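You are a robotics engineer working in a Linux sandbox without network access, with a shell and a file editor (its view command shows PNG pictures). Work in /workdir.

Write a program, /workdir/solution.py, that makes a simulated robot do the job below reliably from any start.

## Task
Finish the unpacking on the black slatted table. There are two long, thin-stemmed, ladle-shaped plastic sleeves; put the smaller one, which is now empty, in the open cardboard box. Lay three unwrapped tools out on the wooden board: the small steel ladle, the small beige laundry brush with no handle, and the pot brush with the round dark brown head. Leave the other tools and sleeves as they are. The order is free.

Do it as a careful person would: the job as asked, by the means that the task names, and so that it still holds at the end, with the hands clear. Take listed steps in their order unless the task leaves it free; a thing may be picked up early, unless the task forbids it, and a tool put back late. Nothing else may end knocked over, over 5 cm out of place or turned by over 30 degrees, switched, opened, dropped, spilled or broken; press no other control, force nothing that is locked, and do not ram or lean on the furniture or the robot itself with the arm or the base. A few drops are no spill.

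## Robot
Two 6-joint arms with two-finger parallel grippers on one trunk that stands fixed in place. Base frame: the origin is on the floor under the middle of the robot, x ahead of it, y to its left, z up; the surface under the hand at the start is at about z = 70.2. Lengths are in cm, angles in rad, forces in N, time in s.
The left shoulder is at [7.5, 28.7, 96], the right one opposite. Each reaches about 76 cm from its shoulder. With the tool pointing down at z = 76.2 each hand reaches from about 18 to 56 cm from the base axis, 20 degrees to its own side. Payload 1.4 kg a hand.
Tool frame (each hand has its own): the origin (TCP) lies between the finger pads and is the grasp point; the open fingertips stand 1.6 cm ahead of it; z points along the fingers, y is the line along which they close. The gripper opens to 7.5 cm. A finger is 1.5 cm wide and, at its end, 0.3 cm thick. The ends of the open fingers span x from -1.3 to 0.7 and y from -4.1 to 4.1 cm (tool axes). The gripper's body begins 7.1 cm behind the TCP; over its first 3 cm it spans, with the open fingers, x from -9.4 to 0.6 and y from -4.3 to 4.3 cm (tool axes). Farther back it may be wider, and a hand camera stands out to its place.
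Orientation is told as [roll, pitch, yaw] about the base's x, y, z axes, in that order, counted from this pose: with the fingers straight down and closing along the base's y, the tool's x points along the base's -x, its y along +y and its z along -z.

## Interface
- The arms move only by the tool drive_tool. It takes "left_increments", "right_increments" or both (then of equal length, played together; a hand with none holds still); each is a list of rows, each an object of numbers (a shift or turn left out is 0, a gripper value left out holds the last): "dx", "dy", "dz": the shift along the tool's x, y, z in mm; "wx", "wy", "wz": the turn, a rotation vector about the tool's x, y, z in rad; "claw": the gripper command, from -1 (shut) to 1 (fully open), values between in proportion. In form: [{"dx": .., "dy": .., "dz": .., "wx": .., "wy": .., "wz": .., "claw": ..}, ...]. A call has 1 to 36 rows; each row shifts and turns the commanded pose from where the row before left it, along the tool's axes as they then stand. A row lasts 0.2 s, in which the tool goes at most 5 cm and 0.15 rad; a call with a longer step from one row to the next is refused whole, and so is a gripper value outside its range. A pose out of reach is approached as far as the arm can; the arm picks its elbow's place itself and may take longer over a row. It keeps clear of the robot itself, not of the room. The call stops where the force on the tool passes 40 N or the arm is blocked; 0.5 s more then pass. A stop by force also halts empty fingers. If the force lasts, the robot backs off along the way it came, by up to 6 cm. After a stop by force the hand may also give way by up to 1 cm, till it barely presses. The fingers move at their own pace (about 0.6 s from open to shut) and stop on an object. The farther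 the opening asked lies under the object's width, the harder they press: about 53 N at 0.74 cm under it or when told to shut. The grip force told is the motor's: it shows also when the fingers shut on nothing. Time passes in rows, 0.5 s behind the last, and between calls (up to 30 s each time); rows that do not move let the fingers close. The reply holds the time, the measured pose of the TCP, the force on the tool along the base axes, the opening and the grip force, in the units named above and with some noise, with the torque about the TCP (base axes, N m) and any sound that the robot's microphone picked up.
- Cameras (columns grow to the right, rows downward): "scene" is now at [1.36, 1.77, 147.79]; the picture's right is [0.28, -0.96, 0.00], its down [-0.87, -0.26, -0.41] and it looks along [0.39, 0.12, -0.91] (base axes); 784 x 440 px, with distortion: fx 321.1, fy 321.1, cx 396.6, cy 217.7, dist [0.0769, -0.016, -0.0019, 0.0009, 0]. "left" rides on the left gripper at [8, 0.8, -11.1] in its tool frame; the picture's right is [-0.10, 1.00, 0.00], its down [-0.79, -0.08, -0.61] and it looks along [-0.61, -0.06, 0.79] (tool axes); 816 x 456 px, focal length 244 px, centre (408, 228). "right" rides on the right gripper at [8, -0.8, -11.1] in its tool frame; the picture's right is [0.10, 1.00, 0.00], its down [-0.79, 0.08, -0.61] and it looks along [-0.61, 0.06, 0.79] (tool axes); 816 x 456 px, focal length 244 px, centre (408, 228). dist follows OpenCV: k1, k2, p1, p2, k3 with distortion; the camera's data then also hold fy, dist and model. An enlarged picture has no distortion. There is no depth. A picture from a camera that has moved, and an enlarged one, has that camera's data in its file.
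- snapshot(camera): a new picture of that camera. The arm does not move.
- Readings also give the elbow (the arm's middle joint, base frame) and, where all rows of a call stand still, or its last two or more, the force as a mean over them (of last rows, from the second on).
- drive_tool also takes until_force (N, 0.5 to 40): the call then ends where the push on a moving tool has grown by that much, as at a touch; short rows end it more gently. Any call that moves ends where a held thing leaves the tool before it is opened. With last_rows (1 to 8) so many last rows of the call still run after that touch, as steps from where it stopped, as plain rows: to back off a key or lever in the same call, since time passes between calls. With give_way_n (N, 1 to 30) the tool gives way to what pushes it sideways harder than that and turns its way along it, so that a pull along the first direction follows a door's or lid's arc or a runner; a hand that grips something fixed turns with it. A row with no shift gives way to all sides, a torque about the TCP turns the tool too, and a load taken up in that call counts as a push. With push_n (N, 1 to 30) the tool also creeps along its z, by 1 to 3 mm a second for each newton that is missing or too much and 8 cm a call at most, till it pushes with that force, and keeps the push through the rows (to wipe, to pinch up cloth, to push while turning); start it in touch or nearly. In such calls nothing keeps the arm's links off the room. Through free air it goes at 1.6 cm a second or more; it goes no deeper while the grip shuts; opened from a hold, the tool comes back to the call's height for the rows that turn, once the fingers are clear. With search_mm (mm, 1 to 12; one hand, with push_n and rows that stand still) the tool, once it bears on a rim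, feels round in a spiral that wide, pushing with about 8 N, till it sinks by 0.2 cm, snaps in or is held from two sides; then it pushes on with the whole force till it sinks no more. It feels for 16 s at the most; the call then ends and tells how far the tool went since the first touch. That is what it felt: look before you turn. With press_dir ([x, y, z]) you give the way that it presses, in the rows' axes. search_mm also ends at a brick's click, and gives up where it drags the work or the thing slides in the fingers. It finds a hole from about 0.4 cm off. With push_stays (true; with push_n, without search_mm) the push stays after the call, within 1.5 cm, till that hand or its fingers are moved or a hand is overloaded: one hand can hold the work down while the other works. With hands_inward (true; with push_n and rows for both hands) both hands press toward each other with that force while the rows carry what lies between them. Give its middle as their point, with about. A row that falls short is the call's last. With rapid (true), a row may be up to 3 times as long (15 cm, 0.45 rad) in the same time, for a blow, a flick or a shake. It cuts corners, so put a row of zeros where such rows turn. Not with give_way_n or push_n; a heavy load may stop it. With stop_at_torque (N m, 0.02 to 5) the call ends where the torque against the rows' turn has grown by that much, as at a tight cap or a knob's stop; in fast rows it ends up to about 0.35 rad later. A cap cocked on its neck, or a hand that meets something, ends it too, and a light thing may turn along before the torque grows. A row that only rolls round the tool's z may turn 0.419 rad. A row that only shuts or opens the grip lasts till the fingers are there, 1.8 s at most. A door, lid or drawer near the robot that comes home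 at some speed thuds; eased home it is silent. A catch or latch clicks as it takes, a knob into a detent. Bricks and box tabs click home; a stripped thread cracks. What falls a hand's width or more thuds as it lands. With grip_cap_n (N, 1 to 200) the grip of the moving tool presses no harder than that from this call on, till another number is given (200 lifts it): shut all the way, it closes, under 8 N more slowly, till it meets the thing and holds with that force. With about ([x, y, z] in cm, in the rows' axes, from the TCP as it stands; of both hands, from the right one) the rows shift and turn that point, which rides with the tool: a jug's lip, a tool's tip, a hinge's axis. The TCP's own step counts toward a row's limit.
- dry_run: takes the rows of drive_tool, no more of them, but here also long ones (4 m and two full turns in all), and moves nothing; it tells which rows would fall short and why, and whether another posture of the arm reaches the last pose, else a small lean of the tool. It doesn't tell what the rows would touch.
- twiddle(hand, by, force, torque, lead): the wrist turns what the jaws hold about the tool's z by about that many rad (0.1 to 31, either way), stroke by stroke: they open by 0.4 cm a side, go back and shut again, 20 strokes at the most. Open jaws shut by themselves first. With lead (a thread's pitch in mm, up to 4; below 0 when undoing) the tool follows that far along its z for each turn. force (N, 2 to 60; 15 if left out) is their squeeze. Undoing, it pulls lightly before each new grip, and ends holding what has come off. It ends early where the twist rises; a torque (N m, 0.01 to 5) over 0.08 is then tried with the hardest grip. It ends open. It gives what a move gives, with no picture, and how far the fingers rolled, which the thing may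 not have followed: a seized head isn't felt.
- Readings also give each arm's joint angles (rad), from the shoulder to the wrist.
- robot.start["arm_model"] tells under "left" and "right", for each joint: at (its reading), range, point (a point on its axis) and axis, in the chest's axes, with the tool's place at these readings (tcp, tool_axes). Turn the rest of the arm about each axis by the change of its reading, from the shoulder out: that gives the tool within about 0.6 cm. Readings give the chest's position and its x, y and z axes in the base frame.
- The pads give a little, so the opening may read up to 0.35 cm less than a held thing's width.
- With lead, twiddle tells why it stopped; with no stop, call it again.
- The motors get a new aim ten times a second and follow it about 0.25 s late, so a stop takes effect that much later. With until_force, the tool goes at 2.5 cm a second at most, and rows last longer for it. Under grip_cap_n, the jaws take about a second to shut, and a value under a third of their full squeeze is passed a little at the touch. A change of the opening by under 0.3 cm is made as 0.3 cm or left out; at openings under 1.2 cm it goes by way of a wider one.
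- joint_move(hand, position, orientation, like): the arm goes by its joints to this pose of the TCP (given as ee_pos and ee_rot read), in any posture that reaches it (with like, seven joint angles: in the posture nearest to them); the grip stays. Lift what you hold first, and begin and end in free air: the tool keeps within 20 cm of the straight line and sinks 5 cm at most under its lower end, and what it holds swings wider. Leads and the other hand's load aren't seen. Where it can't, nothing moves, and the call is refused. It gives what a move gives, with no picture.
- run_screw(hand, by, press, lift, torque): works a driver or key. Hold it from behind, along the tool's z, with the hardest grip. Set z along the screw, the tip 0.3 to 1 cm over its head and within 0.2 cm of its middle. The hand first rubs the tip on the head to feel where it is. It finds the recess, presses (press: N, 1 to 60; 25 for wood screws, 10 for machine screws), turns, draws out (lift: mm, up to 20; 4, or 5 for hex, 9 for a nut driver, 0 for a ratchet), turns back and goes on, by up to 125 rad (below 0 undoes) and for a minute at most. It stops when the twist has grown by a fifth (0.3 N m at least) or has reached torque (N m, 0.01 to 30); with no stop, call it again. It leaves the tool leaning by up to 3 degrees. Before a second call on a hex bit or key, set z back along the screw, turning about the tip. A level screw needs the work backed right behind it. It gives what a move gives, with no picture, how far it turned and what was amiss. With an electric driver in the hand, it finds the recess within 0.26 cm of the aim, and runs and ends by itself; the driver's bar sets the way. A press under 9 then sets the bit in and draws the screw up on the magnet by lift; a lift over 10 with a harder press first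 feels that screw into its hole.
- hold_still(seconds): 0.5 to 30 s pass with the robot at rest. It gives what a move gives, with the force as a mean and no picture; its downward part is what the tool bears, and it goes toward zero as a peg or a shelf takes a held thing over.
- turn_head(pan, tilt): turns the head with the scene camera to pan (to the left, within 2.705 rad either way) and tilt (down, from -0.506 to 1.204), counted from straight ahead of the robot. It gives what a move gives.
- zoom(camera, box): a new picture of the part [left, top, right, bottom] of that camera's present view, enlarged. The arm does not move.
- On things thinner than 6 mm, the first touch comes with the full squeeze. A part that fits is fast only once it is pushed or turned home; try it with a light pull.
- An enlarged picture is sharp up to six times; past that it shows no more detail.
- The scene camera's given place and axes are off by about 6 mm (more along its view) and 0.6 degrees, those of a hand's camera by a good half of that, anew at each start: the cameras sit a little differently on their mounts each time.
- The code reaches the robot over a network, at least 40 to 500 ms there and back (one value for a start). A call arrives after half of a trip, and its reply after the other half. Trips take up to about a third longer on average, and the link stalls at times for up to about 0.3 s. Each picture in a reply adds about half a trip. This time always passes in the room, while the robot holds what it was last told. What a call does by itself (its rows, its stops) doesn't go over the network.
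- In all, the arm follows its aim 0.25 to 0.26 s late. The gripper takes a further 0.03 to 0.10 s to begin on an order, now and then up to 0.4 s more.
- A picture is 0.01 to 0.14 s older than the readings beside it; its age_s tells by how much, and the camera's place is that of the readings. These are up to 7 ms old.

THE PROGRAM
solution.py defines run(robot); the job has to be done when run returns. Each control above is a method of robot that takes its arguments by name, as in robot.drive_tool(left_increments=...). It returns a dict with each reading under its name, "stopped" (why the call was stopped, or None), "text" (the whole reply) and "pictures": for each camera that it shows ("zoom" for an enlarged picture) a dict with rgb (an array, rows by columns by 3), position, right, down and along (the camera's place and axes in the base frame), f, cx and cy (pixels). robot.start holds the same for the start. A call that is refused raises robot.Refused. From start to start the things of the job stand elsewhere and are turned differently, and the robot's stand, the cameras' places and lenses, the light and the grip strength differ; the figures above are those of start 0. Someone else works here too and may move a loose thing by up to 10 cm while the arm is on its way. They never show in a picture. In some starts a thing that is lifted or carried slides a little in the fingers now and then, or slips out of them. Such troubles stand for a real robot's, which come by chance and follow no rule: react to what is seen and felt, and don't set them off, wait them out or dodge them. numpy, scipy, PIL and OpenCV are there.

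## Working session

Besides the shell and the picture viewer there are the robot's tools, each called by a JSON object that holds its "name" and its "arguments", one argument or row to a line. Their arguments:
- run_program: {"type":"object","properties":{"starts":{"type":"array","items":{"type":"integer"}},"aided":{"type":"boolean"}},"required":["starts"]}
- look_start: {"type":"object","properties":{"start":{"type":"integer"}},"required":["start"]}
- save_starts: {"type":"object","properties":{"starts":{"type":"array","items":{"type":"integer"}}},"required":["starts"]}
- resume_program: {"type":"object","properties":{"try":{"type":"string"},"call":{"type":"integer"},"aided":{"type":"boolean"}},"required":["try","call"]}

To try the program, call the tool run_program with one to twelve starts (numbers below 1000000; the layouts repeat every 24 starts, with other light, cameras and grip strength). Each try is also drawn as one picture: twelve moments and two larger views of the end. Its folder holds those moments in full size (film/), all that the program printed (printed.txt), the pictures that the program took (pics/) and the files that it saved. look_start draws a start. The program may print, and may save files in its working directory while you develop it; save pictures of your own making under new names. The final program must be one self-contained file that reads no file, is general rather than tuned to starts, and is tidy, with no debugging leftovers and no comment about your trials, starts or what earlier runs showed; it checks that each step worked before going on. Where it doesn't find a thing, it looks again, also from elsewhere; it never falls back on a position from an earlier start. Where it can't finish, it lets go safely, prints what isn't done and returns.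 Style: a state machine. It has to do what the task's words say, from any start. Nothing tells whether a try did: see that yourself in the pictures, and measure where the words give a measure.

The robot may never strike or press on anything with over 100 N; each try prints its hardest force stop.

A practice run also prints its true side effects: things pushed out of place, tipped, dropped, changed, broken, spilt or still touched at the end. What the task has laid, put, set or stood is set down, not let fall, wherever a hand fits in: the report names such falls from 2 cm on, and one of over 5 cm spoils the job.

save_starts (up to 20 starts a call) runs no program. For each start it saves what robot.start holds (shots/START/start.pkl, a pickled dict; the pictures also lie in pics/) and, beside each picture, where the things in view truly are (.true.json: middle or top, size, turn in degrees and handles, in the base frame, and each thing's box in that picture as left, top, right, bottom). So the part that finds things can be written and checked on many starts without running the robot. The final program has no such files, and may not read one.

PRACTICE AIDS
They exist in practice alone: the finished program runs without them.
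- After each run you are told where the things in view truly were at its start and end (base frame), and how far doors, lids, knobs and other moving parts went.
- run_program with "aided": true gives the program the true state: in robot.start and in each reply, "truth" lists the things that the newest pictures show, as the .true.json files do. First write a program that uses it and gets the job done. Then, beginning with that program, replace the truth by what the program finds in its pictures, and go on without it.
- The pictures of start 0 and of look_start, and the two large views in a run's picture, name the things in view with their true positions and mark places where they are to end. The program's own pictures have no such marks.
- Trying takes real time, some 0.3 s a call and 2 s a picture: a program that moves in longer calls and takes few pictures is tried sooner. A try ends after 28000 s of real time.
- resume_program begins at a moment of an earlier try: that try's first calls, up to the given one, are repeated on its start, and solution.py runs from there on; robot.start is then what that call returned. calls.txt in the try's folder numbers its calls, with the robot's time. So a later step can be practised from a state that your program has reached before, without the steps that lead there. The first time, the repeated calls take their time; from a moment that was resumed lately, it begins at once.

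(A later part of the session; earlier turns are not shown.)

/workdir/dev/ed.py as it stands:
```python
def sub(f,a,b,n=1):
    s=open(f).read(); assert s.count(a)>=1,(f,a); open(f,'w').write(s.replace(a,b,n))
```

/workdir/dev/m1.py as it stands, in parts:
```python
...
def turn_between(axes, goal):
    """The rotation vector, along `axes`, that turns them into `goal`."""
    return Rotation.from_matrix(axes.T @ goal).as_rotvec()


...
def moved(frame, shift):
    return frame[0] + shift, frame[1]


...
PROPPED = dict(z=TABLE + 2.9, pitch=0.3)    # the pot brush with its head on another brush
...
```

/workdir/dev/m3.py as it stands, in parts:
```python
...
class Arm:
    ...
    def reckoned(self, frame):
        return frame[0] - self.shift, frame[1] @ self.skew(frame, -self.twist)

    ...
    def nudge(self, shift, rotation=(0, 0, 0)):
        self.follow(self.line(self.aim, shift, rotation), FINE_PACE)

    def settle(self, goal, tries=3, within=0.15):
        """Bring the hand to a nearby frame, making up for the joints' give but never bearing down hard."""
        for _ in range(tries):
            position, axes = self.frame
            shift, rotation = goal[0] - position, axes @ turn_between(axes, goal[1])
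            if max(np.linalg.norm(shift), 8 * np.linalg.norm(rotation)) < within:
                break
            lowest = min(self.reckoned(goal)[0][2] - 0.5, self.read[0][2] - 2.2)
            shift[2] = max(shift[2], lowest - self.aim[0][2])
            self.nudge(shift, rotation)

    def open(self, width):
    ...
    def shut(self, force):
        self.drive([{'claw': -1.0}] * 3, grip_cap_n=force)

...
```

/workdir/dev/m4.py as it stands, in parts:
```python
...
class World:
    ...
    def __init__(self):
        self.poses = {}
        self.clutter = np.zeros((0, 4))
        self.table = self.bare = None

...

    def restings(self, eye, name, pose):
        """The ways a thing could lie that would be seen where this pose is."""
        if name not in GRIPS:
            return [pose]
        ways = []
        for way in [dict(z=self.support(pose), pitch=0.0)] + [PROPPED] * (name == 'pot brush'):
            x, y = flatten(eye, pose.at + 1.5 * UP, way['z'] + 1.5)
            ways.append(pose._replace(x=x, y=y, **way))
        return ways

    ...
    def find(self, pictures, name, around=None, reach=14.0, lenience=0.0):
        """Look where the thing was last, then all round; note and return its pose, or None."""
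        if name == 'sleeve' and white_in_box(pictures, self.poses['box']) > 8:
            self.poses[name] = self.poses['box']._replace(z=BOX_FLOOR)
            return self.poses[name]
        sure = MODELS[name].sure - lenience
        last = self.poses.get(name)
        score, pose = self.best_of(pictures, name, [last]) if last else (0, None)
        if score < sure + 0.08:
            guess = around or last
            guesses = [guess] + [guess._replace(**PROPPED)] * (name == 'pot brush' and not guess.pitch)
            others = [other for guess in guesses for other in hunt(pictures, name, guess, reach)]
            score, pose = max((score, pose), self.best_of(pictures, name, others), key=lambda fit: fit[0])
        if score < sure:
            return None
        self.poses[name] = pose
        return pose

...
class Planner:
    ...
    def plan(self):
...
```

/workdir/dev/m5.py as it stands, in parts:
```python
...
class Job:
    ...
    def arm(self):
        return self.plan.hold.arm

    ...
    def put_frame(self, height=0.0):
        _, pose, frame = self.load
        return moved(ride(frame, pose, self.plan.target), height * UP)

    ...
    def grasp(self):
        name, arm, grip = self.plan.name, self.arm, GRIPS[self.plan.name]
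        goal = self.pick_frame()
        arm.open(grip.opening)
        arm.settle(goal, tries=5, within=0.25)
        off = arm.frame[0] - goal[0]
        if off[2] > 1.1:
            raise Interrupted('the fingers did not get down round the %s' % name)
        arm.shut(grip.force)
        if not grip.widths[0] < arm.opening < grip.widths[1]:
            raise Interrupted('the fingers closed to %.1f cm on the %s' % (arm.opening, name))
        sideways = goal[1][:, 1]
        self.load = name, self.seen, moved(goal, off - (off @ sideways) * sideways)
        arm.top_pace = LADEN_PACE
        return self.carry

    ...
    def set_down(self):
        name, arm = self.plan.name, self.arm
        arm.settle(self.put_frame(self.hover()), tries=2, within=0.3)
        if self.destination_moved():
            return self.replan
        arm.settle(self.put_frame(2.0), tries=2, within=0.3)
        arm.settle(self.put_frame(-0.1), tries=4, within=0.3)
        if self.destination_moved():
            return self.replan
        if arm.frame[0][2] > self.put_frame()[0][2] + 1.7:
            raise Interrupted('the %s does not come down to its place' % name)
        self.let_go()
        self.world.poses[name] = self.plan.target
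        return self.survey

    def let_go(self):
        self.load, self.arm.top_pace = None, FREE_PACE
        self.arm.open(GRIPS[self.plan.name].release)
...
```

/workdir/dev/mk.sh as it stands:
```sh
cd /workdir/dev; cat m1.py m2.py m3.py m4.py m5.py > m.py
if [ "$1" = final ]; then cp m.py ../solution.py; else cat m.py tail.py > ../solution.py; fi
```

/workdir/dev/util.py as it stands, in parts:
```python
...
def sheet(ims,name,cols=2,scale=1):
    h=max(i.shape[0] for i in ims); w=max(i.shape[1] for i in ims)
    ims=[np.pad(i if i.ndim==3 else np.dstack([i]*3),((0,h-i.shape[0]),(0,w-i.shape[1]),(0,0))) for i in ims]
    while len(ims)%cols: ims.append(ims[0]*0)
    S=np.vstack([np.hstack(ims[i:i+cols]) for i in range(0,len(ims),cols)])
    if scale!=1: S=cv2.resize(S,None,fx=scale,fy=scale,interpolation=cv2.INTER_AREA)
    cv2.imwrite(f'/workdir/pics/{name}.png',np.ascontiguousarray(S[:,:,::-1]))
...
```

```bash
cd /workdir/dev && cat > e2.py <<'EOF'
from ed import sub
sub('m3.py','''        for _ in range(tries):
            position, axes = self.frame
            shift, rotation = goal[0] - position, axes @ turn_between(axes, goal[1])
            if max(np.linalg.norm(shift), 8 * np.linalg.norm(rotation)) < within:
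                break
            lowest = min(self.reckoned(goal)[0][2] - 0.5, self.read[0][2] - 2.2)
            shift[2] = max(shift[2], lowest - self.aim[0][2])
            self.nudge(shift, rotation)
''','''        wanted = self.reckoned(goal)[0]
        for _ in range(tries):
            position, axes = self.frame
            shift, rotation = goal[0] - position, axes @ turn_between(axes, goal[1])
            if max(np.linalg.norm(shift), 8 * np.linalg.norm(rotation)) < within:
                break
            deepest = max(0.5, wanted[2] - self.read[0][2] + 2.2)
            aim = np.clip(self.aim[0] + shift, wanted - [1.2, 1.2, deepest], wanted + [1.2, 1.2, 3])
            if np.linalg.norm(aim - self.aim[0]) < 0.05 < np.linalg.norm(shift) - within:
                break
            self.nudge(aim - self.aim[0], rotation)

    def relax(self):
        """Stop bearing on whatever the hand has come down on."""
        lag = self.read[0] - self.aim[0]
        if lag[2] > 1:
            self.nudge(lag * (1 - 0.8 / lag[2]))
''')
sub('m5.py',"""        arm.shut(grip.force)
        if not grip""","""        arm.relax()
        arm.shut(grip.force)
        if not grip""")
sub('m5.py',"""        self.load = name, self.seen, moved(goal, off - (off @ sideways) * sideways)
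""","""        taken = self.seen._replace(z=self.world.poses[name].z)
        self.load = name, taken, moved(goal, off - (off @ sideways) * sideways)
""")
sub('m5.py',"arm.settle(self.put_frame(-0.1), tries=4, within=0.3)","arm.settle(self.put_frame(-0.3), tries=4, within=0.3)\n        arm.relax()")
sub('m5.py',"""        self.world.poses[name] = self.plan.target
        return self.survey

    def let_go""","""        self.world.poses[name] = self.plan.target
        self.world.laid.add(name)
        return self.survey

    def let_go""")
sub('m4.py',"""        self.clutter = np.zeros((0, 4))
""","""        self.laid = set()    # the things that the robot has laid down flat
        self.clutter = np.zeros((0, 4))
""")
sub('m4.py',"[PROPPED] * (name == 'pot brush'):","[PROPPED] * self.may_be_propped(name):")
sub('m4.py',"[guess._replace(**PROPPED)] * (name == 'pot brush' and not guess.pitch)","[guess._replace(**PROPPED)] * (self.may_be_propped(name) and not guess.pitch)")
sub('m4.py',"""    def restings(self""","""    def may_be_propped(self, name):
        return name == 'pot brush' and name not in self.laid

    def restings(self""")
EOF
python3 e2.py && sh mk.sh && python3 -c "import m" && echo ok
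```

```text
ok
```

{"name": "run_program", "arguments": {
  "starts": [2,3,4,5],
  "aided": true
}}

```text
start 2: the program ran to its end; ended at 358 s after 172 calls; force stops 0; side effects: none; picture: runs/027_start2/film.png
truly, at the start (base frame, cm): sauce ladle sleeve middle [54.9, -3.5, 70.9]; dispatch carton middle [29.7, 16.8, 76.7], turned -90.0 degrees; sauce ladle middle [29.5, -14.2, 70.8], turned 180.0 degrees; wooden board middle [35.0, -28.0, 71.3], turned 0.0 degrees; laundry brush middle [57.7, -28.2, 71.4], turned -120.0 degrees; coir pot brush middle [72.7, 27.1, 74.6], turned 16.0 degrees; paper cup middle [50.5, -40.0, 75.8], turned -90.0 degrees
truly, at the end (base frame, cm): sauce ladle sleeve middle [29.6, 18.0, 71.7]; dispatch carton middle [28.8, 16.6, 76.7], turned -90.0 degrees; sauce ladle middle [33.9, -32.9, 73.0], turned 173.0 degrees; wooden board middle [35.0, -28.0, 71.3], turned 0.0 degrees; laundry brush middle [32.8, -27.6, 73.6], turned 155.0 degrees; coir pot brush middle [39.0, -23.0, 74.0], turned -22.0 degrees
Done: the sleeve is in the box, the tools on the board.

start 3: the program ran to its end; ended at 461 s after 271 calls; force stops 0; side effects: none; picture: runs/027_start3/film.png
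truly, at the start (base frame, cm): sauce ladle sleeve middle [54.9, -8.5, 70.9]; dispatch carton middle [31.6, 15.2, 76.7], turned -78.0 degrees; sauce ladle middle [23.5, -15.7, 70.6], turned -8.0 degrees; wooden board middle [35.0, -33.0, 71.3], turned 0.0 degrees; laundry brush middle [66.5, -25.4, 71.4], turned -26.0 degrees; coir pot brush middle [72.7, 22.1, 74.6], turned 16.0 degrees; paper cup middle [50.5, -45.0, 75.8], turned -90.0 degrees
truly, at the end (base frame, cm): sauce ladle sleeve middle [30.0, 18.6, 71.8]; dispatch carton middle [31.6, 15.2, 76.7], turned -78.0 degrees; sauce ladle middle [35.7, -27.6, 73.0], turned -7.0 degrees; wooden board middle [35.0, -33.0, 71.3], turned 0.0 degrees; laundry brush middle [27.9, -33.2, 73.6], turned -80.0 degrees; coir pot brush middle [38.3, -37.1, 74.0], turned 14.0 degrees; paper cup middle [50.5, -45.0, 75.8], turned -90.0 degrees
Interrupted in carry: stopped in row 8 (right hand): the held thing left the tool; the commanded pose is now the measured one
Interrupted in carry: stopped in row 17 (right hand): the held thing left the tool; the commanded pose is now the measured one
Interrupted in carry: stopped in row 17 (right hand): the held thing left the tool; the commanded pose is now the measured one
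Interrupted in carry: stopped in row 17 (right hand): the held thing left the tool; the commanded pose is now the measured one
Done: the sleeve is in the box, the tools on the board.

start 4: the program did not end by itself; ended at 3350 s after 573 calls; force stops 0; side effects: sauce ladle sleeve is still touched; picture: runs/027_start4/film.png
truly, at the start (base frame, cm): sauce ladle sleeve middle [59.9, -3.5, 70.9]; dispatch carton middle [37.3, 12.5, 76.7], turned -178.0 degrees; sauce ladle middle [29.0, -10.5, 70.6], turned -16.0 degrees; wooden board middle [40.0, -28.0, 71.3], turned 0.0 degrees; laundry brush middle [66.4, -22.5, 71.4], turned -175.0 degrees; paper cup middle [55.5, -40.0, 75.8], turned -90.0 degrees
truly, at the end (base frame, cm): sauce ladle sleeve middle [31.3, 17.8, 95.7]; dispatch carton middle [32.7, 11.7, 76.7], turned -180.0 degrees; sauce ladle middle [40.9, -23.1, 73.0], turned -6.0 degrees; wooden board middle [40.0, -28.0, 71.3], turned 0.0 degrees; laundry brush middle [73.1, -22.4, 71.4], turned -175.0 degrees; coir pot brush middle [77.7, 27.1, 74.6], turned 16.0 degrees
Interrupted in set_down: the arm fell short
Interrupted in set_down: the arm fell short
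Interrupted in set_down: the arm fell short

start 5: the program ran to its end; ended at 458 s after 261 calls; force stops 0; side effects: laundry brush beige was dropped, not set down; laundry brush was let fall 7 cm into its place; picture: runs/027_start5/film.png
truly, at the start (base frame, cm): sauce ladle sleeve middle [59.9, -3.5, 70.9]; dispatch carton middle [38.2, 21.4, 76.7], turned 79.0 degrees; sauce ladle middle [33.1, -9.5, 70.8], turned 19.0 degrees; wooden board middle [40.0, -28.0, 71.3], turned 0.0 degrees; laundry brush middle [67.9, -30.1, 71.4], turned -179.0 degrees; coir pot brush middle [77.7, 27.1, 74.6], turned 16.0 degrees; paper cup middle [55.5, -40.0, 75.8], turned -90.0 degrees
truly, at the end (base frame, cm): sauce ladle sleeve middle [38.0, 22.8, 72.0]; dispatch carton middle [38.2, 21.4, 76.7], turned 79.0 degrees; sauce ladle middle [41.3, -23.2, 73.0], turned -6.0 degrees; wooden board middle [40.0, -28.0, 71.3], turned 0.0 degrees; laundry brush middle [68.3, -35.6, 73.3], turned -166.0 degrees; coir pot brush middle [40.7, -31.7, 74.0], turned 15.0 degrees
Interrupted in carry: stopped in row 13 (right hand): the held thing left the tool; the commanded pose is now the measured one
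Interrupted in align: the hand does not see the laundry brush
Interrupted in align: the hand does not see the laundry brush
Interrupted in align: the hand does not see the laundry brush
Interrupted in align: the hand does not see the laundry brush
Interrupted in align: the hand does not see the laundry brush
Interrupted in align: the hand does not see the laundry brush
Interrupted in align: the hand does not see the laundry brush
Not done: laundry brush.
```

```bash
cd /workdir/runs/ && cat > /workdir/dev/lg.sh <<'EOF'
# usage: lg.sh run from to  (call range)
awk -v a=${2:-0} -v b=${3:-9999} '$1>=a && $1<=b' /workdir/runs/$1/log.txt | grep -v "head \(board\|box\|cup\)" | sed 's/off tool-xy\/z/off/; s/  */ /g' | cut -c1-${4:-150}
EOF
cat > /workdir/dev/br.sh <<'EOF'
# brief
grep -E "plan|PRINT|shut|TEXT|SCOUT|head \[" /workdir/runs/$1/log.txt | sed 's/  */ /g' | cut -c1-${2:-190}
EOF
for s in 2 3 5; do echo == $s; sh /workdir/dev/br.sh 027_start$s; done; ls 027_start4; head -c 600 027_start4/printed.txt
```

```text
== 2
 18 40.0 head [-0.0 0.1 0.7] [0.16 0.31 -0.42] left[0.14 -0.06 -0.41][-1.1 -1.6 0.7]0.07 right[-0.16 0.05 -0.21][-1.6 -0.5 -2.6]0.30 boarderr [-0.0 0.5 -0.4] boxerr [0.8 0.5 -0.4]
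 23 40.0 plan laundry brush drag right merit 0.93 place 0.0 head -55 lean 20 -> [56.0 -23.0 59.2 70.2] cpu 0.7
 47 103.3 plan laundry brush right merit 0.61 place 0.0 head 0 lean 10 -> [32.9 -27.4 -26.2 72.4] cpu 0.3
 59 129.0 shut 6.13
 73 151.4 plan ladle right merit 0.25 place 2.2 head 180 lean 0 -> [34.3 -32.8 173.0 72.4] cpu 0.5
 83 175.0 shut 1.62
100 201.5 plan sleeve right merit 0.47 place -2.0 head 0 lean 20 -> [30.7 19.1 104.0 70.8] cpu 0.1
115 234.2 shut 0.2
137 280.8 plan pot brush left merit 0.20 place -3.5 head 0 lean 54 -> [37.7 -23.1 -14.6 72.4] cpu 0.4
152 312.1 shut 1.85
172 355.3 PRINT Done: the sleeve is in the box, the tools on the board.
== 3
 16 31.6 head [0.1 0.1 -0.3] [-0.32 0.39 -0.00] left[-0.01 0.16 -0.20][-2.4 -1.0 -4.4]-0.16 right[0.13 -0.09 -0.36][2.3 -1.6 1.4]0.06 boarderr [0.1 0.2 0.2] boxerr [0.5 1.1 -0.1]
 21 31.6 plan laundry brush right merit 0.61 place 0.0 head 180 lean 41 -> [27.4 -32.8 104.5 72.4] cpu 0.3
 36 79.6 shut 6.22
 37 82.7 PRINT Interrupted in carry: stopped in row 8 (right hand): the held thing left the tool; the commanded pose is now the measured one
 38 83.9 shut 0.75
 46 93.0 plan laundry brush right merit 0.72 place 0.0 head 180 lean 41 -> [27.4 -32.8 104.5 72.4] cpu 0.3
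 63 118.9 shut 6.22
 77 140.5 plan ladle right merit 0.88 place 2.2 head 0 lean -20 -> [35.6 -27.6 -6.1 72.4] cpu 0.3
 89 161.9 shut 1.68
 90 166.3 PRINT Interrupted in carry: stopped in row 17 (right hand): the held thing left the tool; the commanded pose is now the measured one
 91 167.5 shut 0.02
 99 175.1 plan ladle right merit 0.88 place 2.2 head 0 lean -20 -> [35.6 -27.6 -6.1 72.4] cpu 0.3
113 196.8 shut 1.68
114 201.2 PRINT Interrupted in carry: stopped in row 17 (right hand): the held thing left the tool; the commanded pose is now the measured one
115 202.3 shut 0.05
123 209.5 plan ladle right merit 0.88 place 2.2 head 0 lean -20 -> [35.6 -27.6 -6.1 72.4] cpu 0.3
137 231.1 shut 1.68
138 235.5 PRINT Interrupted in carry: stopped in row 17 (right hand): the held thing left the tool; the commanded pose is now the measured one
139 236.7 shut 0.0
147 243.7 plan ladle right merit 0.89 place 2.2 head 0 lean -10 -> [35.6 -27.6 -6.1 72.4] cpu 0.3
159 263.8 shut 1.62
177 287.6 plan sleeve right merit 0.48 place -2.0 head 0 lean 20 -> [31.5 18.5 87.6 70.8] cpu 0.1
191 313.3 shut 0.19
211 354.9 plan pot brush left merit 1.23 place -3.5 head 0 lean 46 -> [36.0 -17.0 0.0 70.2] cpu 0.6
225 381.5 shut 1.84
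245 419.9 plan pot brush right merit 0.99 place -3.5 head 0 lean 10 -> [37.9 -37.2 14.3 72.4] cpu 0.3
255 438.9 shut 1.85
271 460.0 PRINT Done: the sleeve is in the box, the tools on the board.
== 5
 16 32.2 head [-0.1 -0.1 -0.4] [-0.02 -0.39 0.30] left[-0.09 0.07 0.03][-2.2 1.2 0.6]-0.08 right[0.06 -0.14 -0.03][1.6 1.3 -0.3]-0.00 boarderr [0.2 -0.0 0.2] boxerr [0.5 0.5 0.4]
 21 32.2 plan laundry brush right merit 0.85 place 0.0 head 180 lean 35 -> [33.7 -28.0 -155.8 72.4] cpu 0.3
 38 81.0 shut 6.24
 39 85.3 PRINT Interrupted in carry: stopped in row 13 (right hand): the held thing left the tool; the commanded pose is now the measured one
 40 86.5 shut 0.0
 48 95.3 plan laundry brush drag right merit 0.58 place 0.0 head -23 lean 46 -> [66.0 -27.0 0.0 70.2] cpu 0.6
 52 107.7 PRINT Interrupted in align: the hand does not see the laundry brush
 60 117.0 plan laundry brush drag right merit 0.58 place 0.0 head -23 lean 46 -> [66.0 -27.0 0.0 70.2] cpu 0.6
 64 129.3 PRINT Interrupted in align: the hand does not see the laundry brush
 72 138.7 plan laundry brush drag right merit 0.58 place 0.0 head -23 lean 46 -> [66.0 -27.0 0.0 70.2] cpu 0.6
 76 150.8 PRINT Interrupted in align: the hand does not see the laundry brush
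 84 160.2 plan laundry brush drag right merit 0.58 place 0.0 head -23 lean 46 -> [66.0 -27.0 0.0 70.2] cpu 0.6
 88 172.3 PRINT Interrupted in align: the hand does not see the laundry brush
 96 181.7 plan laundry brush drag right merit 0.58 place 0.0 head -23 lean 46 -> [66.0 -27.0 0.0 70.2] cpu 0.6
100 193.8 PRINT Interrupted in align: the hand does not see the laundry brush
108 203.1 plan laundry brush drag right merit 0.58 place 0.0 head -23 lean 46 -> [66.0 -27.0 0.0 70.2] cpu 0.7
112 216.2 PRINT Interrupted in align: the hand does not see the laundry brush
120 225.6 plan laundry brush drag right merit 0.57 place 0.0 head -23 lean 46 -> [66.0 -27.0 0.0 70.2] cpu 0.6
124 237.9 PRINT Interrupted in align: the hand does not see the laundry brush
132 247.2 plan ladle right merit 0.99 place 2.2 head 0 lean 10 -> [40.6 -23.0 -6.7 72.4] cpu 0.3
142 267.2 shut 1.62
155 283.7 plan sleeve left merit 0.27 place -2.0 head 0 lean 41 -> [38.8 23.4 65.0 70.8] cpu 0.4
183 325.9 shut 0.17
200 355.3 plan pot brush left merit 1.14 place -4.8 head 0 lean 54 -> [40.0 -11.0 0.0 70.2] cpu 0.5
215 384.4 shut 1.88
235 418.9 plan pot brush right merit 0.99 place -3.5 head 0 lean 10 -> [39.2 -32.2 14.2 72.4] cpu 0.3
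248 440.6 shut 1.85
261 457.7 PRINT Not done: laundry brush.
calls.txt
film
film.png
pics
printed.txt
solution.py
Interrupted in set_down: the arm fell short
Interrupted in set_down: the arm fell short
Interrupted in set_down: the arm fell short
```

View /workdir/runs/027_start4/film.png

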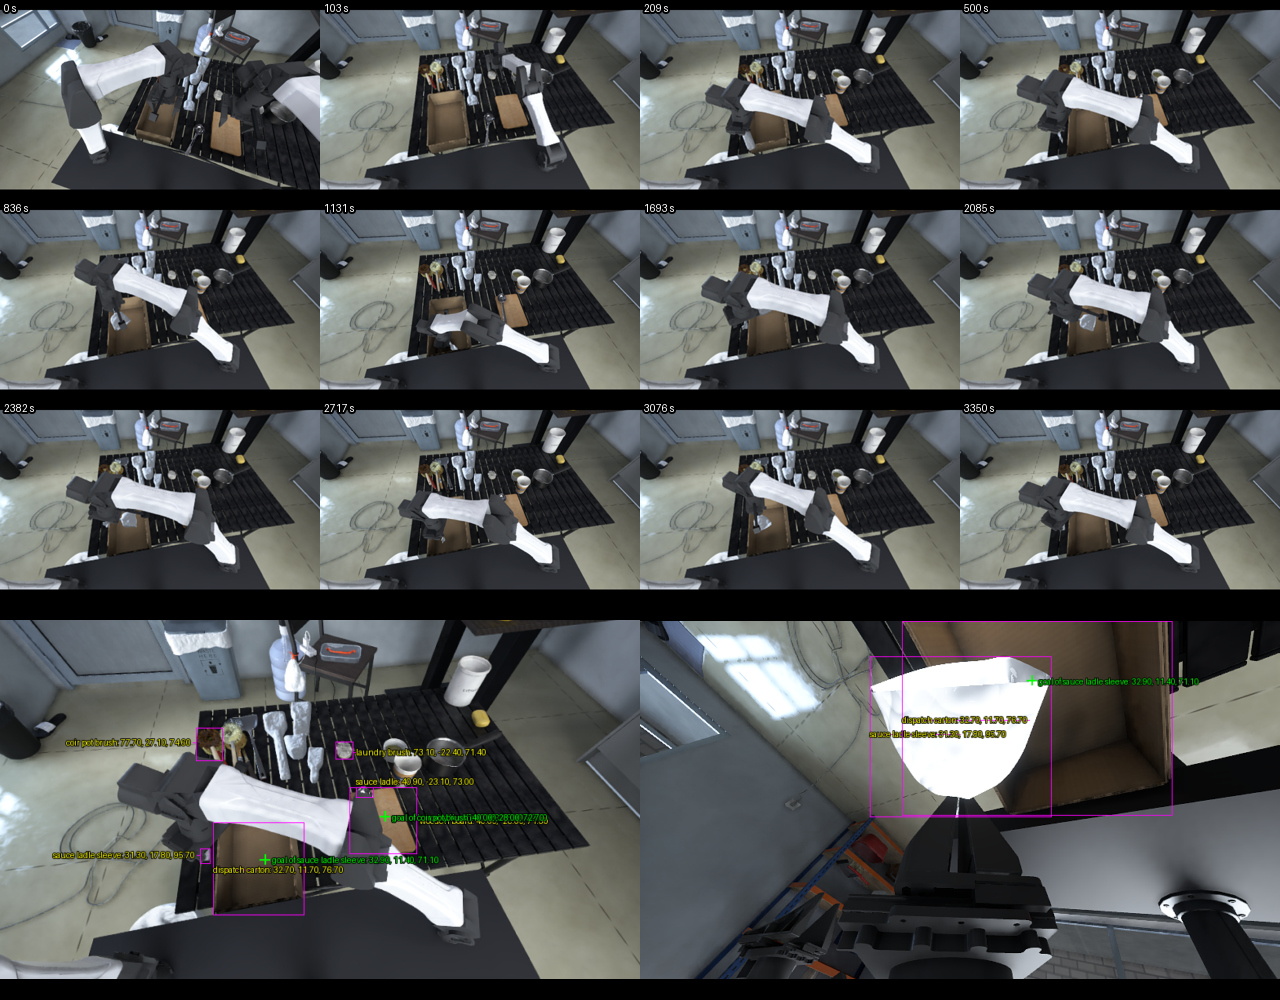

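```bash
cd /workdir/runs/027_start4 && sed -n 20,135p calls.txt | cut -c1-110; ls pics | wc -l; ls -la --time-style=full-iso ../027_start2/film.png ../027_start3/film.png ../027_start4/film.png ../027_start5/film.png ../026_start0/film.png ../027_start3/log.txt ../027_start2/log.txt ../027_start5/log.txt
```

```text
20 37.7 s zoom
21 37.9 s zoom
22 63.2 s drive_tool
23 69.6 s drive_tool
24 70.7 s drive_tool
25 70.8 s snapshot
26 75.2 s drive_tool
27 76.0 s drive_tool
28 77.1 s drive_tool
29 77.2 s snapshot
30 78.6 s drive_tool
31 80.6 s drive_tool
32 81.6 s drive_tool
33 81.9 s snapshot
34 83.6 s drive_tool
35 84.8 s drive_tool
36 86.0 s drive_tool
37 86.2 s snapshot
38 87.5 s drive_tool
39 88.5 s drive_tool
40 89.6 s drive_tool
41 89.7 s snapshot
42 91.9 s drive_tool
43 93.3 s drive_tool
44 94.5 s drive_tool
45 94.6 s snapshot
46 96.0 s drive_tool
47 97.3 s drive_tool
48 98.3 s drive_tool
49 98.4 s snapshot
50 100.6 s drive_tool
51 102.2 s drive_tool
52 103.2 s drive_tool
53 103.3 s snapshot
54 104.7 s drive_tool
55 105.7 s drive_tool
56 106.8 s drive_tool
57 106.9 s snapshot
58 108.4 s drive_tool
59 113.4 s drive_tool
60 114.2 s drive_tool
61 114.3 s snapshot
62 116.0 s drive_tool
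63 116.8 s drive_tool
64 116.9 s snapshot
65 118.2 s drive_tool
66 119.0 s drive_tool
67 119.9 s drive_tool
68 120.9 s drive_tool
69 122.5 s drive_tool
70 123.5 s drive_tool
71 125.9 s drive_tool
72 133.8 s drive_tool
73 136.4 s drive_tool
74 137.2 s drive_tool
75 138.0 s drive_tool
76 138.1 s snapshot
77 140.0 s drive_tool
78 140.8 s drive_tool
79 142.2 s drive_tool
80 142.3 s snapshot
81 143.5 s drive_tool
82 145.5 s drive_tool
83 150.3 s drive_tool
84 150.4 s snapshot
85 150.6 s zoom
86 150.8 s zoom
87 151.0 s zoom
88 151.1 s zoom
89 154.4 s drive_tool
90 162.0 s drive_tool
91 163.0 s drive_tool
92 163.1 s snapshot
93 164.8 s drive_tool
94 165.8 s drive_tool
95 166.8 s drive_tool
96 166.9 s snapshot
97 167.9 s drive_tool
98 168.9 s drive_tool
99 170.9 s drive_tool
100 172.8 s drive_tool
101 173.8 s drive_tool
102 174.6 s drive_tool
103 178.4 s drive_tool
104 186.4 s drive_tool
105 189.4 s drive_tool
106 190.2 s drive_tool
107 191.0 s drive_tool
108 191.1 s snapshot
109 200.6 s drive_tool
110 208.7 s drive_tool
111 211.1 s drive_tool
112 212.1 s drive_tool
113 213.0 s drive_tool
114 213.1 s snapshot
115 219.9 s drive_tool
116 221.3 s drive_tool
117 222.7 s drive_tool
118 223.9 s drive_tool
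119 225.9 s drive_tool
120 233.9 s drive_tool
121 241.7 s drive_tool
122 249.5 s drive_tool
123 253.3 s drive_tool
124 256.9 s drive_tool
125 258.2 s drive_tool
126 263.6 s drive_tool
127 271.6 s drive_tool
128 279.4 s drive_tool
129 287.2 s drive_tool
130 295.0 s drive_tool
131 302.8 s drive_tool
132 310.6 s drive_tool
133 318.4 s drive_tool
134 326.2 s drive_tool
135 334.1 s drive_tool
106
-rw-r--r-- 1 agent agent 1468816 1970-01-01 00:00:00.000000000 +0000 ../026_start0/film.png
-rw-r--r-- 1 agent agent 1487704 1970-01-01 00:00:00.000000000 +0000 ../027_start2/film.png
-rw-r--r-- 1 agent agent   10575 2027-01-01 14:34:05.887866172 +0000 ../027_start2/log.txt
-rw-r--r-- 1 agent agent 1413536 1970-01-01 00:00:00.000000000 +0000 ../027_start3/film.png
-rw-r--r-- 1 agent agent   17333 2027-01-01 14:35:41.780597200 +0000 ../027_start3/log.txt
-rw-r--r-- 1 agent agent 1418045 1970-01-01 00:00:00.000000000 +0000 ../027_start4/film.png
-rw-r--r-- 1 agent agent 1418733 1970-01-01 00:00:00.000000000 +0000 ../027_start5/film.png
-rw-r--r-- 1 agent agent   18229 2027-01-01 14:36:06.583117480 +0000 ../027_start5/log.txt
```

```bash
cd /workdir/runs/027_start4 && ls pics | grep -v json | tr '\n' ' '; echo; grep -n snapshot calls.txt | awk '$1+0>100' | head -30 | cut -d: -f2 | tr '\n' ';'; cat /workdir/dev/util.py
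```

```text
000_left.png 000_right.png 000_scene.png 006_scene.png 011_left.png 017_right.png 019_scene.png 020_zoom.png 021_zoom.png 022_scene.png 023_zoom.png 024_zoom.png 025_zoom.png 026_zoom.png 032_right.png 037_right.png 042_right.png 047_right.png 051_right.png 056_right.png 061_right.png 066_right.png 070_right.png 075_right.png 078_right.png 092_scene.png 096_scene.png 101_scene.png 102_zoom.png 103_zoom.png 104_zoom.png 105_zoom.png 110_right.png 114_right.png 128_scene.png 135_scene.png 167_scene.png 181_scene.png 236_scene.png 247_scene.png 291_scene.png 303_scene.png 352_scene.png 362_scene.png 405_scene.png 417_scene.png 464_scene.png 474_scene.png 517_scene.png 544_scene.png 553_scene.png 599_scene.png 608_scene.png 
108 191.1 s snapshot;114 213.1 s snapshot;139 339.8 s snapshot;151 396.3 s snapshot;196 733.1 s snapshot;206 788.9 s snapshot;245 1076.6 s snapshot;257 1131.2 s snapshot;302 1463.2 s snapshot;312 1519.9 s snapshot;352 1812.9 s snapshot;364 1872.3 s snapshot;408 2199.3 s snapshot;418 2256.1 s snapshot;459 2556.6 s snapshot;485 2717.1 s snapshot;494 2769.1 s snapshot;538 3095.7 s snapshot;547 3145.4 s snapshot;import pickle,cv2,numpy as np,glob
np.set_printoptions(precision=2,suppress=True,linewidth=160)
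def load(run):
    L=pickle.load(open(glob.glob(f'/workdir/runs/{run}/**/log.pkl',recursive=True)[0],'rb'))
    for e in L:
        if 'pic' in e: e['pic']['rgb']=cv2.imdecode(e['pic'].pop('jpg'),1)
    return L
def proj(p,P):
    d=np.asarray(P,float)-p['position']; z=d@p['along']; x,y=(d@p['right'])/z,(d@p['down'])/z
    if 'dist' in p:
        k=p['dist']; r2=x*x+y*y; g=1+k[0]*r2+k[1]*r2*r2
        x,y=x*g+2*k[2]*x*y+k[3]*(r2+2*x*x),y*g+k[2]*(r2+2*y*y)+2*k[3]*x*y
    return np.stack([p['cx']+p['f']*x,p['cy']+p.get('fy',p['f'])*y],-1)
def rect(t,z,size=None):
    a=np.radians(t['yaw']); u=np.array([np.cos(a),np.sin(a),0]); v=np.array([-u[1],u[0],0]); c=np.array([*t['centre'][:2],z]); s=size or t['size']
    return np.array([c+u*s[0]/2*i+v*s[1]/2*j for i,j in((1,1),(1,-1),(-1,-1),(-1,1))])
def sheet(ims,name,cols=2,scale=1):
    h=max(i.shape[0] for i in ims); w=max(i.shape[1] for i in ims)
    ims=[np.pad(i if i.ndim==3 else np.dstack([i]*3),((0,h-i.shape[0]),(0,w-i.shape[1]),(0,0))) for i in ims]
    while len(ims)%cols: ims.append(ims[0]*0)
    S=np.vstack([np.hstack(ims[i:i+cols]) for i in range(0,len(ims),cols)])
    if scale!=1: S=cv2.resize(S,None,fx=scale,fy=scale,interpolation=cv2.INTER_AREA)
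    cv2.imwrite(f'/workdir/pics/{name}.png',np.ascontiguousarray(S[:,:,::-1]))
def ortho(p,c,z,half,res=.05,yaw=0):
    g=np.arange(-half[0],half[0],res); k=np.arange(-half[1],half[1],res)
    U,V=np.meshgrid(g,-k); a=np.radians(yaw)
    P=np.stack([c[0]+U*np.cos(a)-V*np.sin(a),c[1]+U*np.sin(a)+V*np.cos(a),U*0+z],-1)
    m=proj(p,P).astype(np.float32)
    im=cv2.remap(p['rgb'],m[...,0],m[...,1],cv2.INTER_LINEAR).copy()
    for x in range(-int(half[0]),int(half[0])+1):
        for y in range(-int(half[1]),int(half[1])+1):
            if x%2==0 and y%2==0: cv2.circle(im,(int(round((x+half[0])/res)),int(round((half[1]-y)/res))),2 if x%10 or y%10 else 4,(0,255,0),-1)
    return im
def surveys():
    import re
    R=sorted(glob.glob('/workdir/runs/01[345]_start*'),key=lambda s:int(s.split('start')[1]))
    return [r.split('/')[-1] for r in R]
```

```bash
cd /workdir/dev && cat > sh.py <<'EOF'
# usage: sh.py run cols scale pic...
import sys,cv2,glob,numpy as np
from util import sheet
run,cols,sc=sys.argv[1],int(sys.argv[2]),float(sys.argv[3]); ims=[]
for a in sys.argv[4:]:
    f=(glob.glob(f'/workdir/runs/{run}/pics/{a}*.png') or glob.glob(f'/workdir/runs/{run}/{a}*.png'))[0]
    im=np.uint8(255*(cv2.imread(f)[:,:,::-1]/255)**.75).copy(); cv2.putText(im,a,(2,22),0,.8,(255,255,0),2); ims.append(im)
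sheet(ims,'a',cols,sc)
EOF
python3 sh.py 027_start4 3 0.62 022 032 037 042 047 051 061 070 101 128 135 167
```

```text
(no output)
```

View /workdir/pics/a.png

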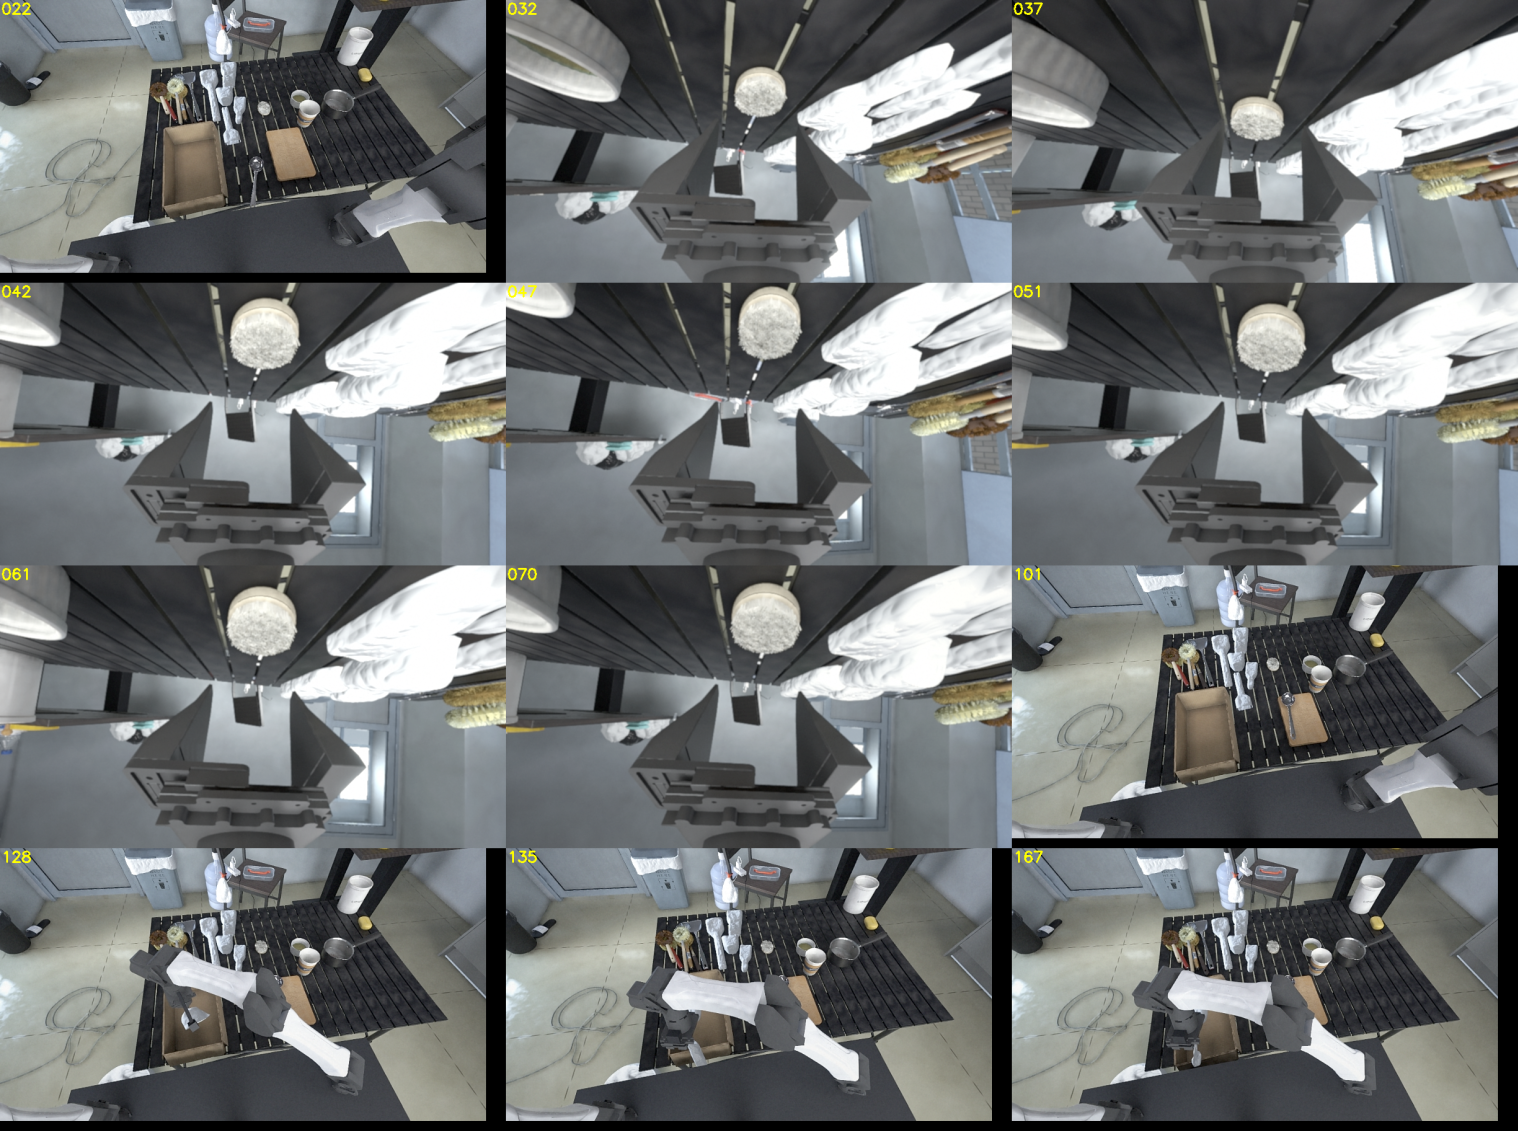

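```bash
cd /workdir/dev && sh lg.sh 027_start3 21 46 130; echo ...; sh lg.sh 027_start3 77 100 130; echo; sh lg.sh 027_start5 21 60 130; ls ../runs/027_start3/film
```

```text
 21 31.6 find#8 head sleeve [0.76] [55.1 -7.9 4.0 70.2] err [0.0 0.5 0.5]
 21 31.6 find#9 head ladle [0.66] [23.0 -15.2 -8.1 70.2] err [-0.5 0.5 -0.1]
 21 31.6 find#10 head laundry brush [0.9] [67.0 -25.1 151.4 70.2] err [0.5 0.3 -2.6]
 21 31.6 find#11 head pot brush [0.67] [73.9 23.0 16.1 73.1] err [0.8 0.8 0.1]
 21 31.6 CHOOSE
 21 31.6 plan laundry brush right merit 0.61 place 0.0 head 180 lean 41 -> [27.4 -32.8 104.5 72.4] cpu 0.3
 21 31.6 APPROACH
 23 64.8 ALIGN
 24 65.8 settle [67.0 -25.1 78.4] off [-0.06 -0.16 -0.46] rot [0.2 0.5 -0.2] lag [0.1 -0.2 0.6]
 25 65.8 find#12 hand laundry brush [0.62] [66.0 -25.6 151.4 70.2] err [-0.5 -0.2 -2.6]
 25 65.8 fit [66.3 -25.7 152.4 69.8 2.6] err [-0.2 -0.3 -1.6]
 28 69.3 settle [66.4 -25.8 75.4] off [-0.20 -0.01 -0.49] rot [-0.0 0.4 -0.2] lag [-0.2 0.3 -0.7]
 29 69.3 find#13 hand laundry brush [0.58, 0.61] [66.4 -25.7 169.4 70.2] err [-0.1 -0.3 15.4]
 29 69.3 fit [66.4 -25.9 160.2 70.0 1.9] err [-0.1 -0.5 6.2]
 31 73.2 settle [66.5 -26.0 75.6] off [0.03 0.06 -0.02] rot [-0.4 -0.1 -0.1] lag [-0.4 0.1 -0.9]
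 31 73.2 GRASP
 35 77.8 settle [66.5 -26.0 72.2] off [-0.02 -0.07 -0.14] rot [0.2 0.3 0.0] lag [0.1 0.2 0.6]
 36 79.6 shut 6.22
 36 79.6 CARRY
 37 82.7 PRINT Interrupted in carry: stopped in row 8 (right hand): the held thing left the tool; the commanded pose is now the me
 37 82.7 RECOVER
 38 83.9 shut 0.75
 40 87.0 SURVEY
 46 93.0 find#17 head sleeve [0.76] [55.2 -7.9 4.0 70.2] err [0.1 0.5 0.5]
 46 93.0 find#18 head ladle [0.66] [23.1 -15.2 -8.1 70.2] err [-0.4 0.5 -0.1]
 46 93.0 find#19 head laundry brush [0.9] [67.1 -25.7 154.4 70.2] err [0.5 0.3 -2.6]
 46 93.0 find#20 head pot brush [0.67] [73.9 23.0 16.1 73.1] err [0.8 0.8 0.1]
 46 93.0 CHOOSE
 46 93.0 plan laundry brush right merit 0.72 place 0.0 head 180 lean 41 -> [27.4 -32.8 104.5 72.4] cpu 0.3
 46 93.0 APPROACH
...
 77 140.5 find#28 head sleeve [0.76] [55.1 -7.9 4.0 70.2] err [0.0 0.5 0.5]
 77 140.5 find#29 head ladle [0.66] [23.0 -15.2 -9.1 70.2] err [-0.5 0.5 -1.1]
 77 140.5 find#30 head laundry brush [0.88] [28.2 -33.2 95.5 72.4] err [0.3 0.0 -4.5]
 77 140.5 find#31 head pot brush [0.67] [73.9 22.9 15.1 73.1] err [0.8 0.7 -0.9]
 77 140.5 CHOOSE
 77 140.5 plan ladle right merit 0.88 place 2.2 head 0 lean -20 -> [35.6 -27.6 -6.1 72.4] cpu 0.3
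 77 140.5 APPROACH
 79 149.7 ALIGN
 80 150.5 settle [25.2 -15.6 78.3] off [-0.04 0.06 -0.01] rot [0.0 0.1 0.1] lag [0.4 0.0 0.3]
 81 150.5 find#32 hand ladle [0.62] [23.2 -15.5 -8.1 70.2] err [-0.3 0.2 -0.1]
 83 153.1 settle [25.3 -15.8 75.7] off [-0.10 0.08 -0.07] rot [-0.0 0.1 -0.0] lag [0.0 0.3 0.4]
 84 153.1 find#33 hand ladle [0.63] [23.4 -15.6 -8.1 70.2] err [-0.1 0.1 -0.1]
 86 154.9 settle [25.5 -15.9 75.7] off [0.01 -0.04 -0.12] rot [-0.2 -0.0 -0.0] lag [0.1 0.1 0.1]
 86 154.9 GRASP
 88 159.5 settle [25.5 -15.9 72.3] off [-0.02 -0.10 0.21] rot [0.4 0.1 -0.2] lag [0.0 -0.0 0.4]
 89 161.9 shut 1.68
 89 161.9 CARRY
 90 166.3 PRINT Interrupted in carry: stopped in row 17 (right hand): the held thing left the tool; the commanded pose is now the 
 90 166.3 RECOVER
 91 167.5 shut 0.02
 93 170.5 SURVEY
 99 175.1 find#37 head sleeve [0.76] [55.2 -7.9 4.0 70.2] err [0.1 0.5 0.5]
 99 175.1 find#38 head ladle [0.66] [22.4 -17.5 -6.1 70.2] err [-0.5 0.4 0.9]
 99 175.1 find#39 head laundry brush [0.88] [28.2 -33.2 95.5 72.4] err [0.3 0.0 -4.5]
 99 175.1 find#40 head pot brush [0.67] [73.9 23.0 16.1 73.1] err [0.8 0.8 0.1]
 99 175.1 CHOOSE
 99 175.1 plan ladle right merit 0.88 place 2.2 head 0 lean -20 -> [35.6 -27.6 -6.1 72.4] cpu 0.3
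 99 175.1 APPROACH

 21 32.2 find#8 head sleeve [0.74] [60.4 -3.1 4.0 70.2] err [0.3 0.3 0.5]
 21 32.2 find#9 head ladle [0.63] [32.8 -9.5 20.0 70.2] err [-0.3 0.0 1.0]
 21 32.2 find#10 head laundry brush [0.82] [68.4 -30.2 -178.6 70.2] err [0.5 -0.1 0.4]
 21 32.2 find#11 head pot brush [0.66] [78.8 27.8 15.1 73.1] err [0.7 0.6 -0.9]
 21 32.2 CHOOSE
 21 32.2 plan laundry brush right merit 0.85 place 0.0 head 180 lean 35 -> [33.7 -28.0 -155.8 72.4] cpu 0.3
 21 32.2 APPROACH
 23 66.1 ALIGN
 24 67.2 settle [68.4 -30.2 78.4] off [0.08 0.04 -0.24] rot [-0.3 -0.1 0.0] lag [0.1 -0.1 0.6]
 25 67.2 find#12 hand laundry brush [0.75] [69.2 -30.0 169.4 70.2] err [1.3 0.1 -11.6]
 25 67.2 fit [68.2 -30.2 176.9 70.9 1.2] err [0.3 -0.1 -4.1]
 28 70.4 settle [68.3 -30.2 76.5] off [0.18 0.11 0.16] rot [0.1 -0.2 0.1] lag [0.2 -0.0 0.5]
 29 70.4 find#13 hand laundry brush [0.7] [69.3 -29.9 -163.6 70.2] err [1.4 0.2 15.4]
 29 70.4 fit [68.3 -30.0 -173.0 71.0 1.0] err [0.4 0.1 6.0]
 31 73.8 settle [68.3 -30.0 76.6] off [-0.05 -0.10 0.06] rot [-0.3 0.1 0.0] lag [0.2 0.0 0.6]
 31 73.8 GRASP
 37 79.0 settle [68.3 -30.0 73.2] off [-0.23 0.04 -0.50] rot [-0.0 0.6 0.0] lag [-0.3 -0.1 -0.9]
 38 81.0 shut 6.24
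 38 81.0 CARRY
 39 85.3 PRINT Interrupted in carry: stopped in row 13 (right hand): the held thing left the tool; the commanded pose is now the m
 39 85.3 RECOVER
 40 86.5 shut 0.0
 42 89.5 SURVEY
 48 95.3 find#17 head sleeve [0.74] [60.3 -3.1 4.0 70.2] err [0.2 0.3 0.5]
 48 95.3 find#18 head ladle [0.63] [32.8 -9.5 20.0 70.2] err [-0.3 0.0 1.0]
 48 95.3 find#19 head laundry brush [0.02, 0.65] [70.4 -36.6 0.0 70.2] err [2.1 -1.0 -14.0]
 48 95.3 find#20 head pot brush [0.66] [78.8 27.8 15.1 73.1] err [0.6 0.6 -0.9]
 48 95.3 CHOOSE
 48 95.3 plan laundry brush drag right merit 0.58 place 0.0 head -23 lean 46 -> [66.0 -27.0 0.0 70.2] cpu 0.6
 48 95.3 APPROACH
 50 106.7 ALIGN
 51 107.7 settle [70.4 -36.6 80.3] off [-0.14 -0.10 -0.50] rot [0.0 0.3 -0.0] lag [-0.2 -0.2 0.5]
 52 107.7 find#21 hand laundry brush [0.45, 0.45] None 
 52 107.7 PRINT Interrupted in align: the hand does not see the laundry brush
 52 107.7 RECOVER
 54 111.0 SURVEY
 60 117.0 find#25 head sleeve [0.74] [60.4 -3.1 4.0 70.2] err [0.3 0.3 0.5]
 60 117.0 find#26 head ladle [0.63] [32.8 -9.5 20.0 70.2] err [-0.3 0.0 1.0]
 60 117.0 find#27 head laundry brush [0.65, 0.65] [70.4 -36.6 0.0 70.2] err [2.1 -1.0 -14.0]
 60 117.0 find#28 head pot brush [0.66] [78.8 27.8 15.1 73.1] err [0.6 0.6 -0.9]
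 60 117.0 CHOOSE
 60 117.0 plan laundry brush drag right merit 0.58 place 0.0 head -23 lean 46 -> [66.0 -27.0 0.0 70.2] cpu 0.6
 60 117.0 APPROACH
00_0s.png
01_32s.png
02_72s.png
03_110s.png
04_132s.png
05_175s.png
06_210s.png
07_275s.png
08_321s.png
09_420s.png
10_448s.png
11_461s.png
```

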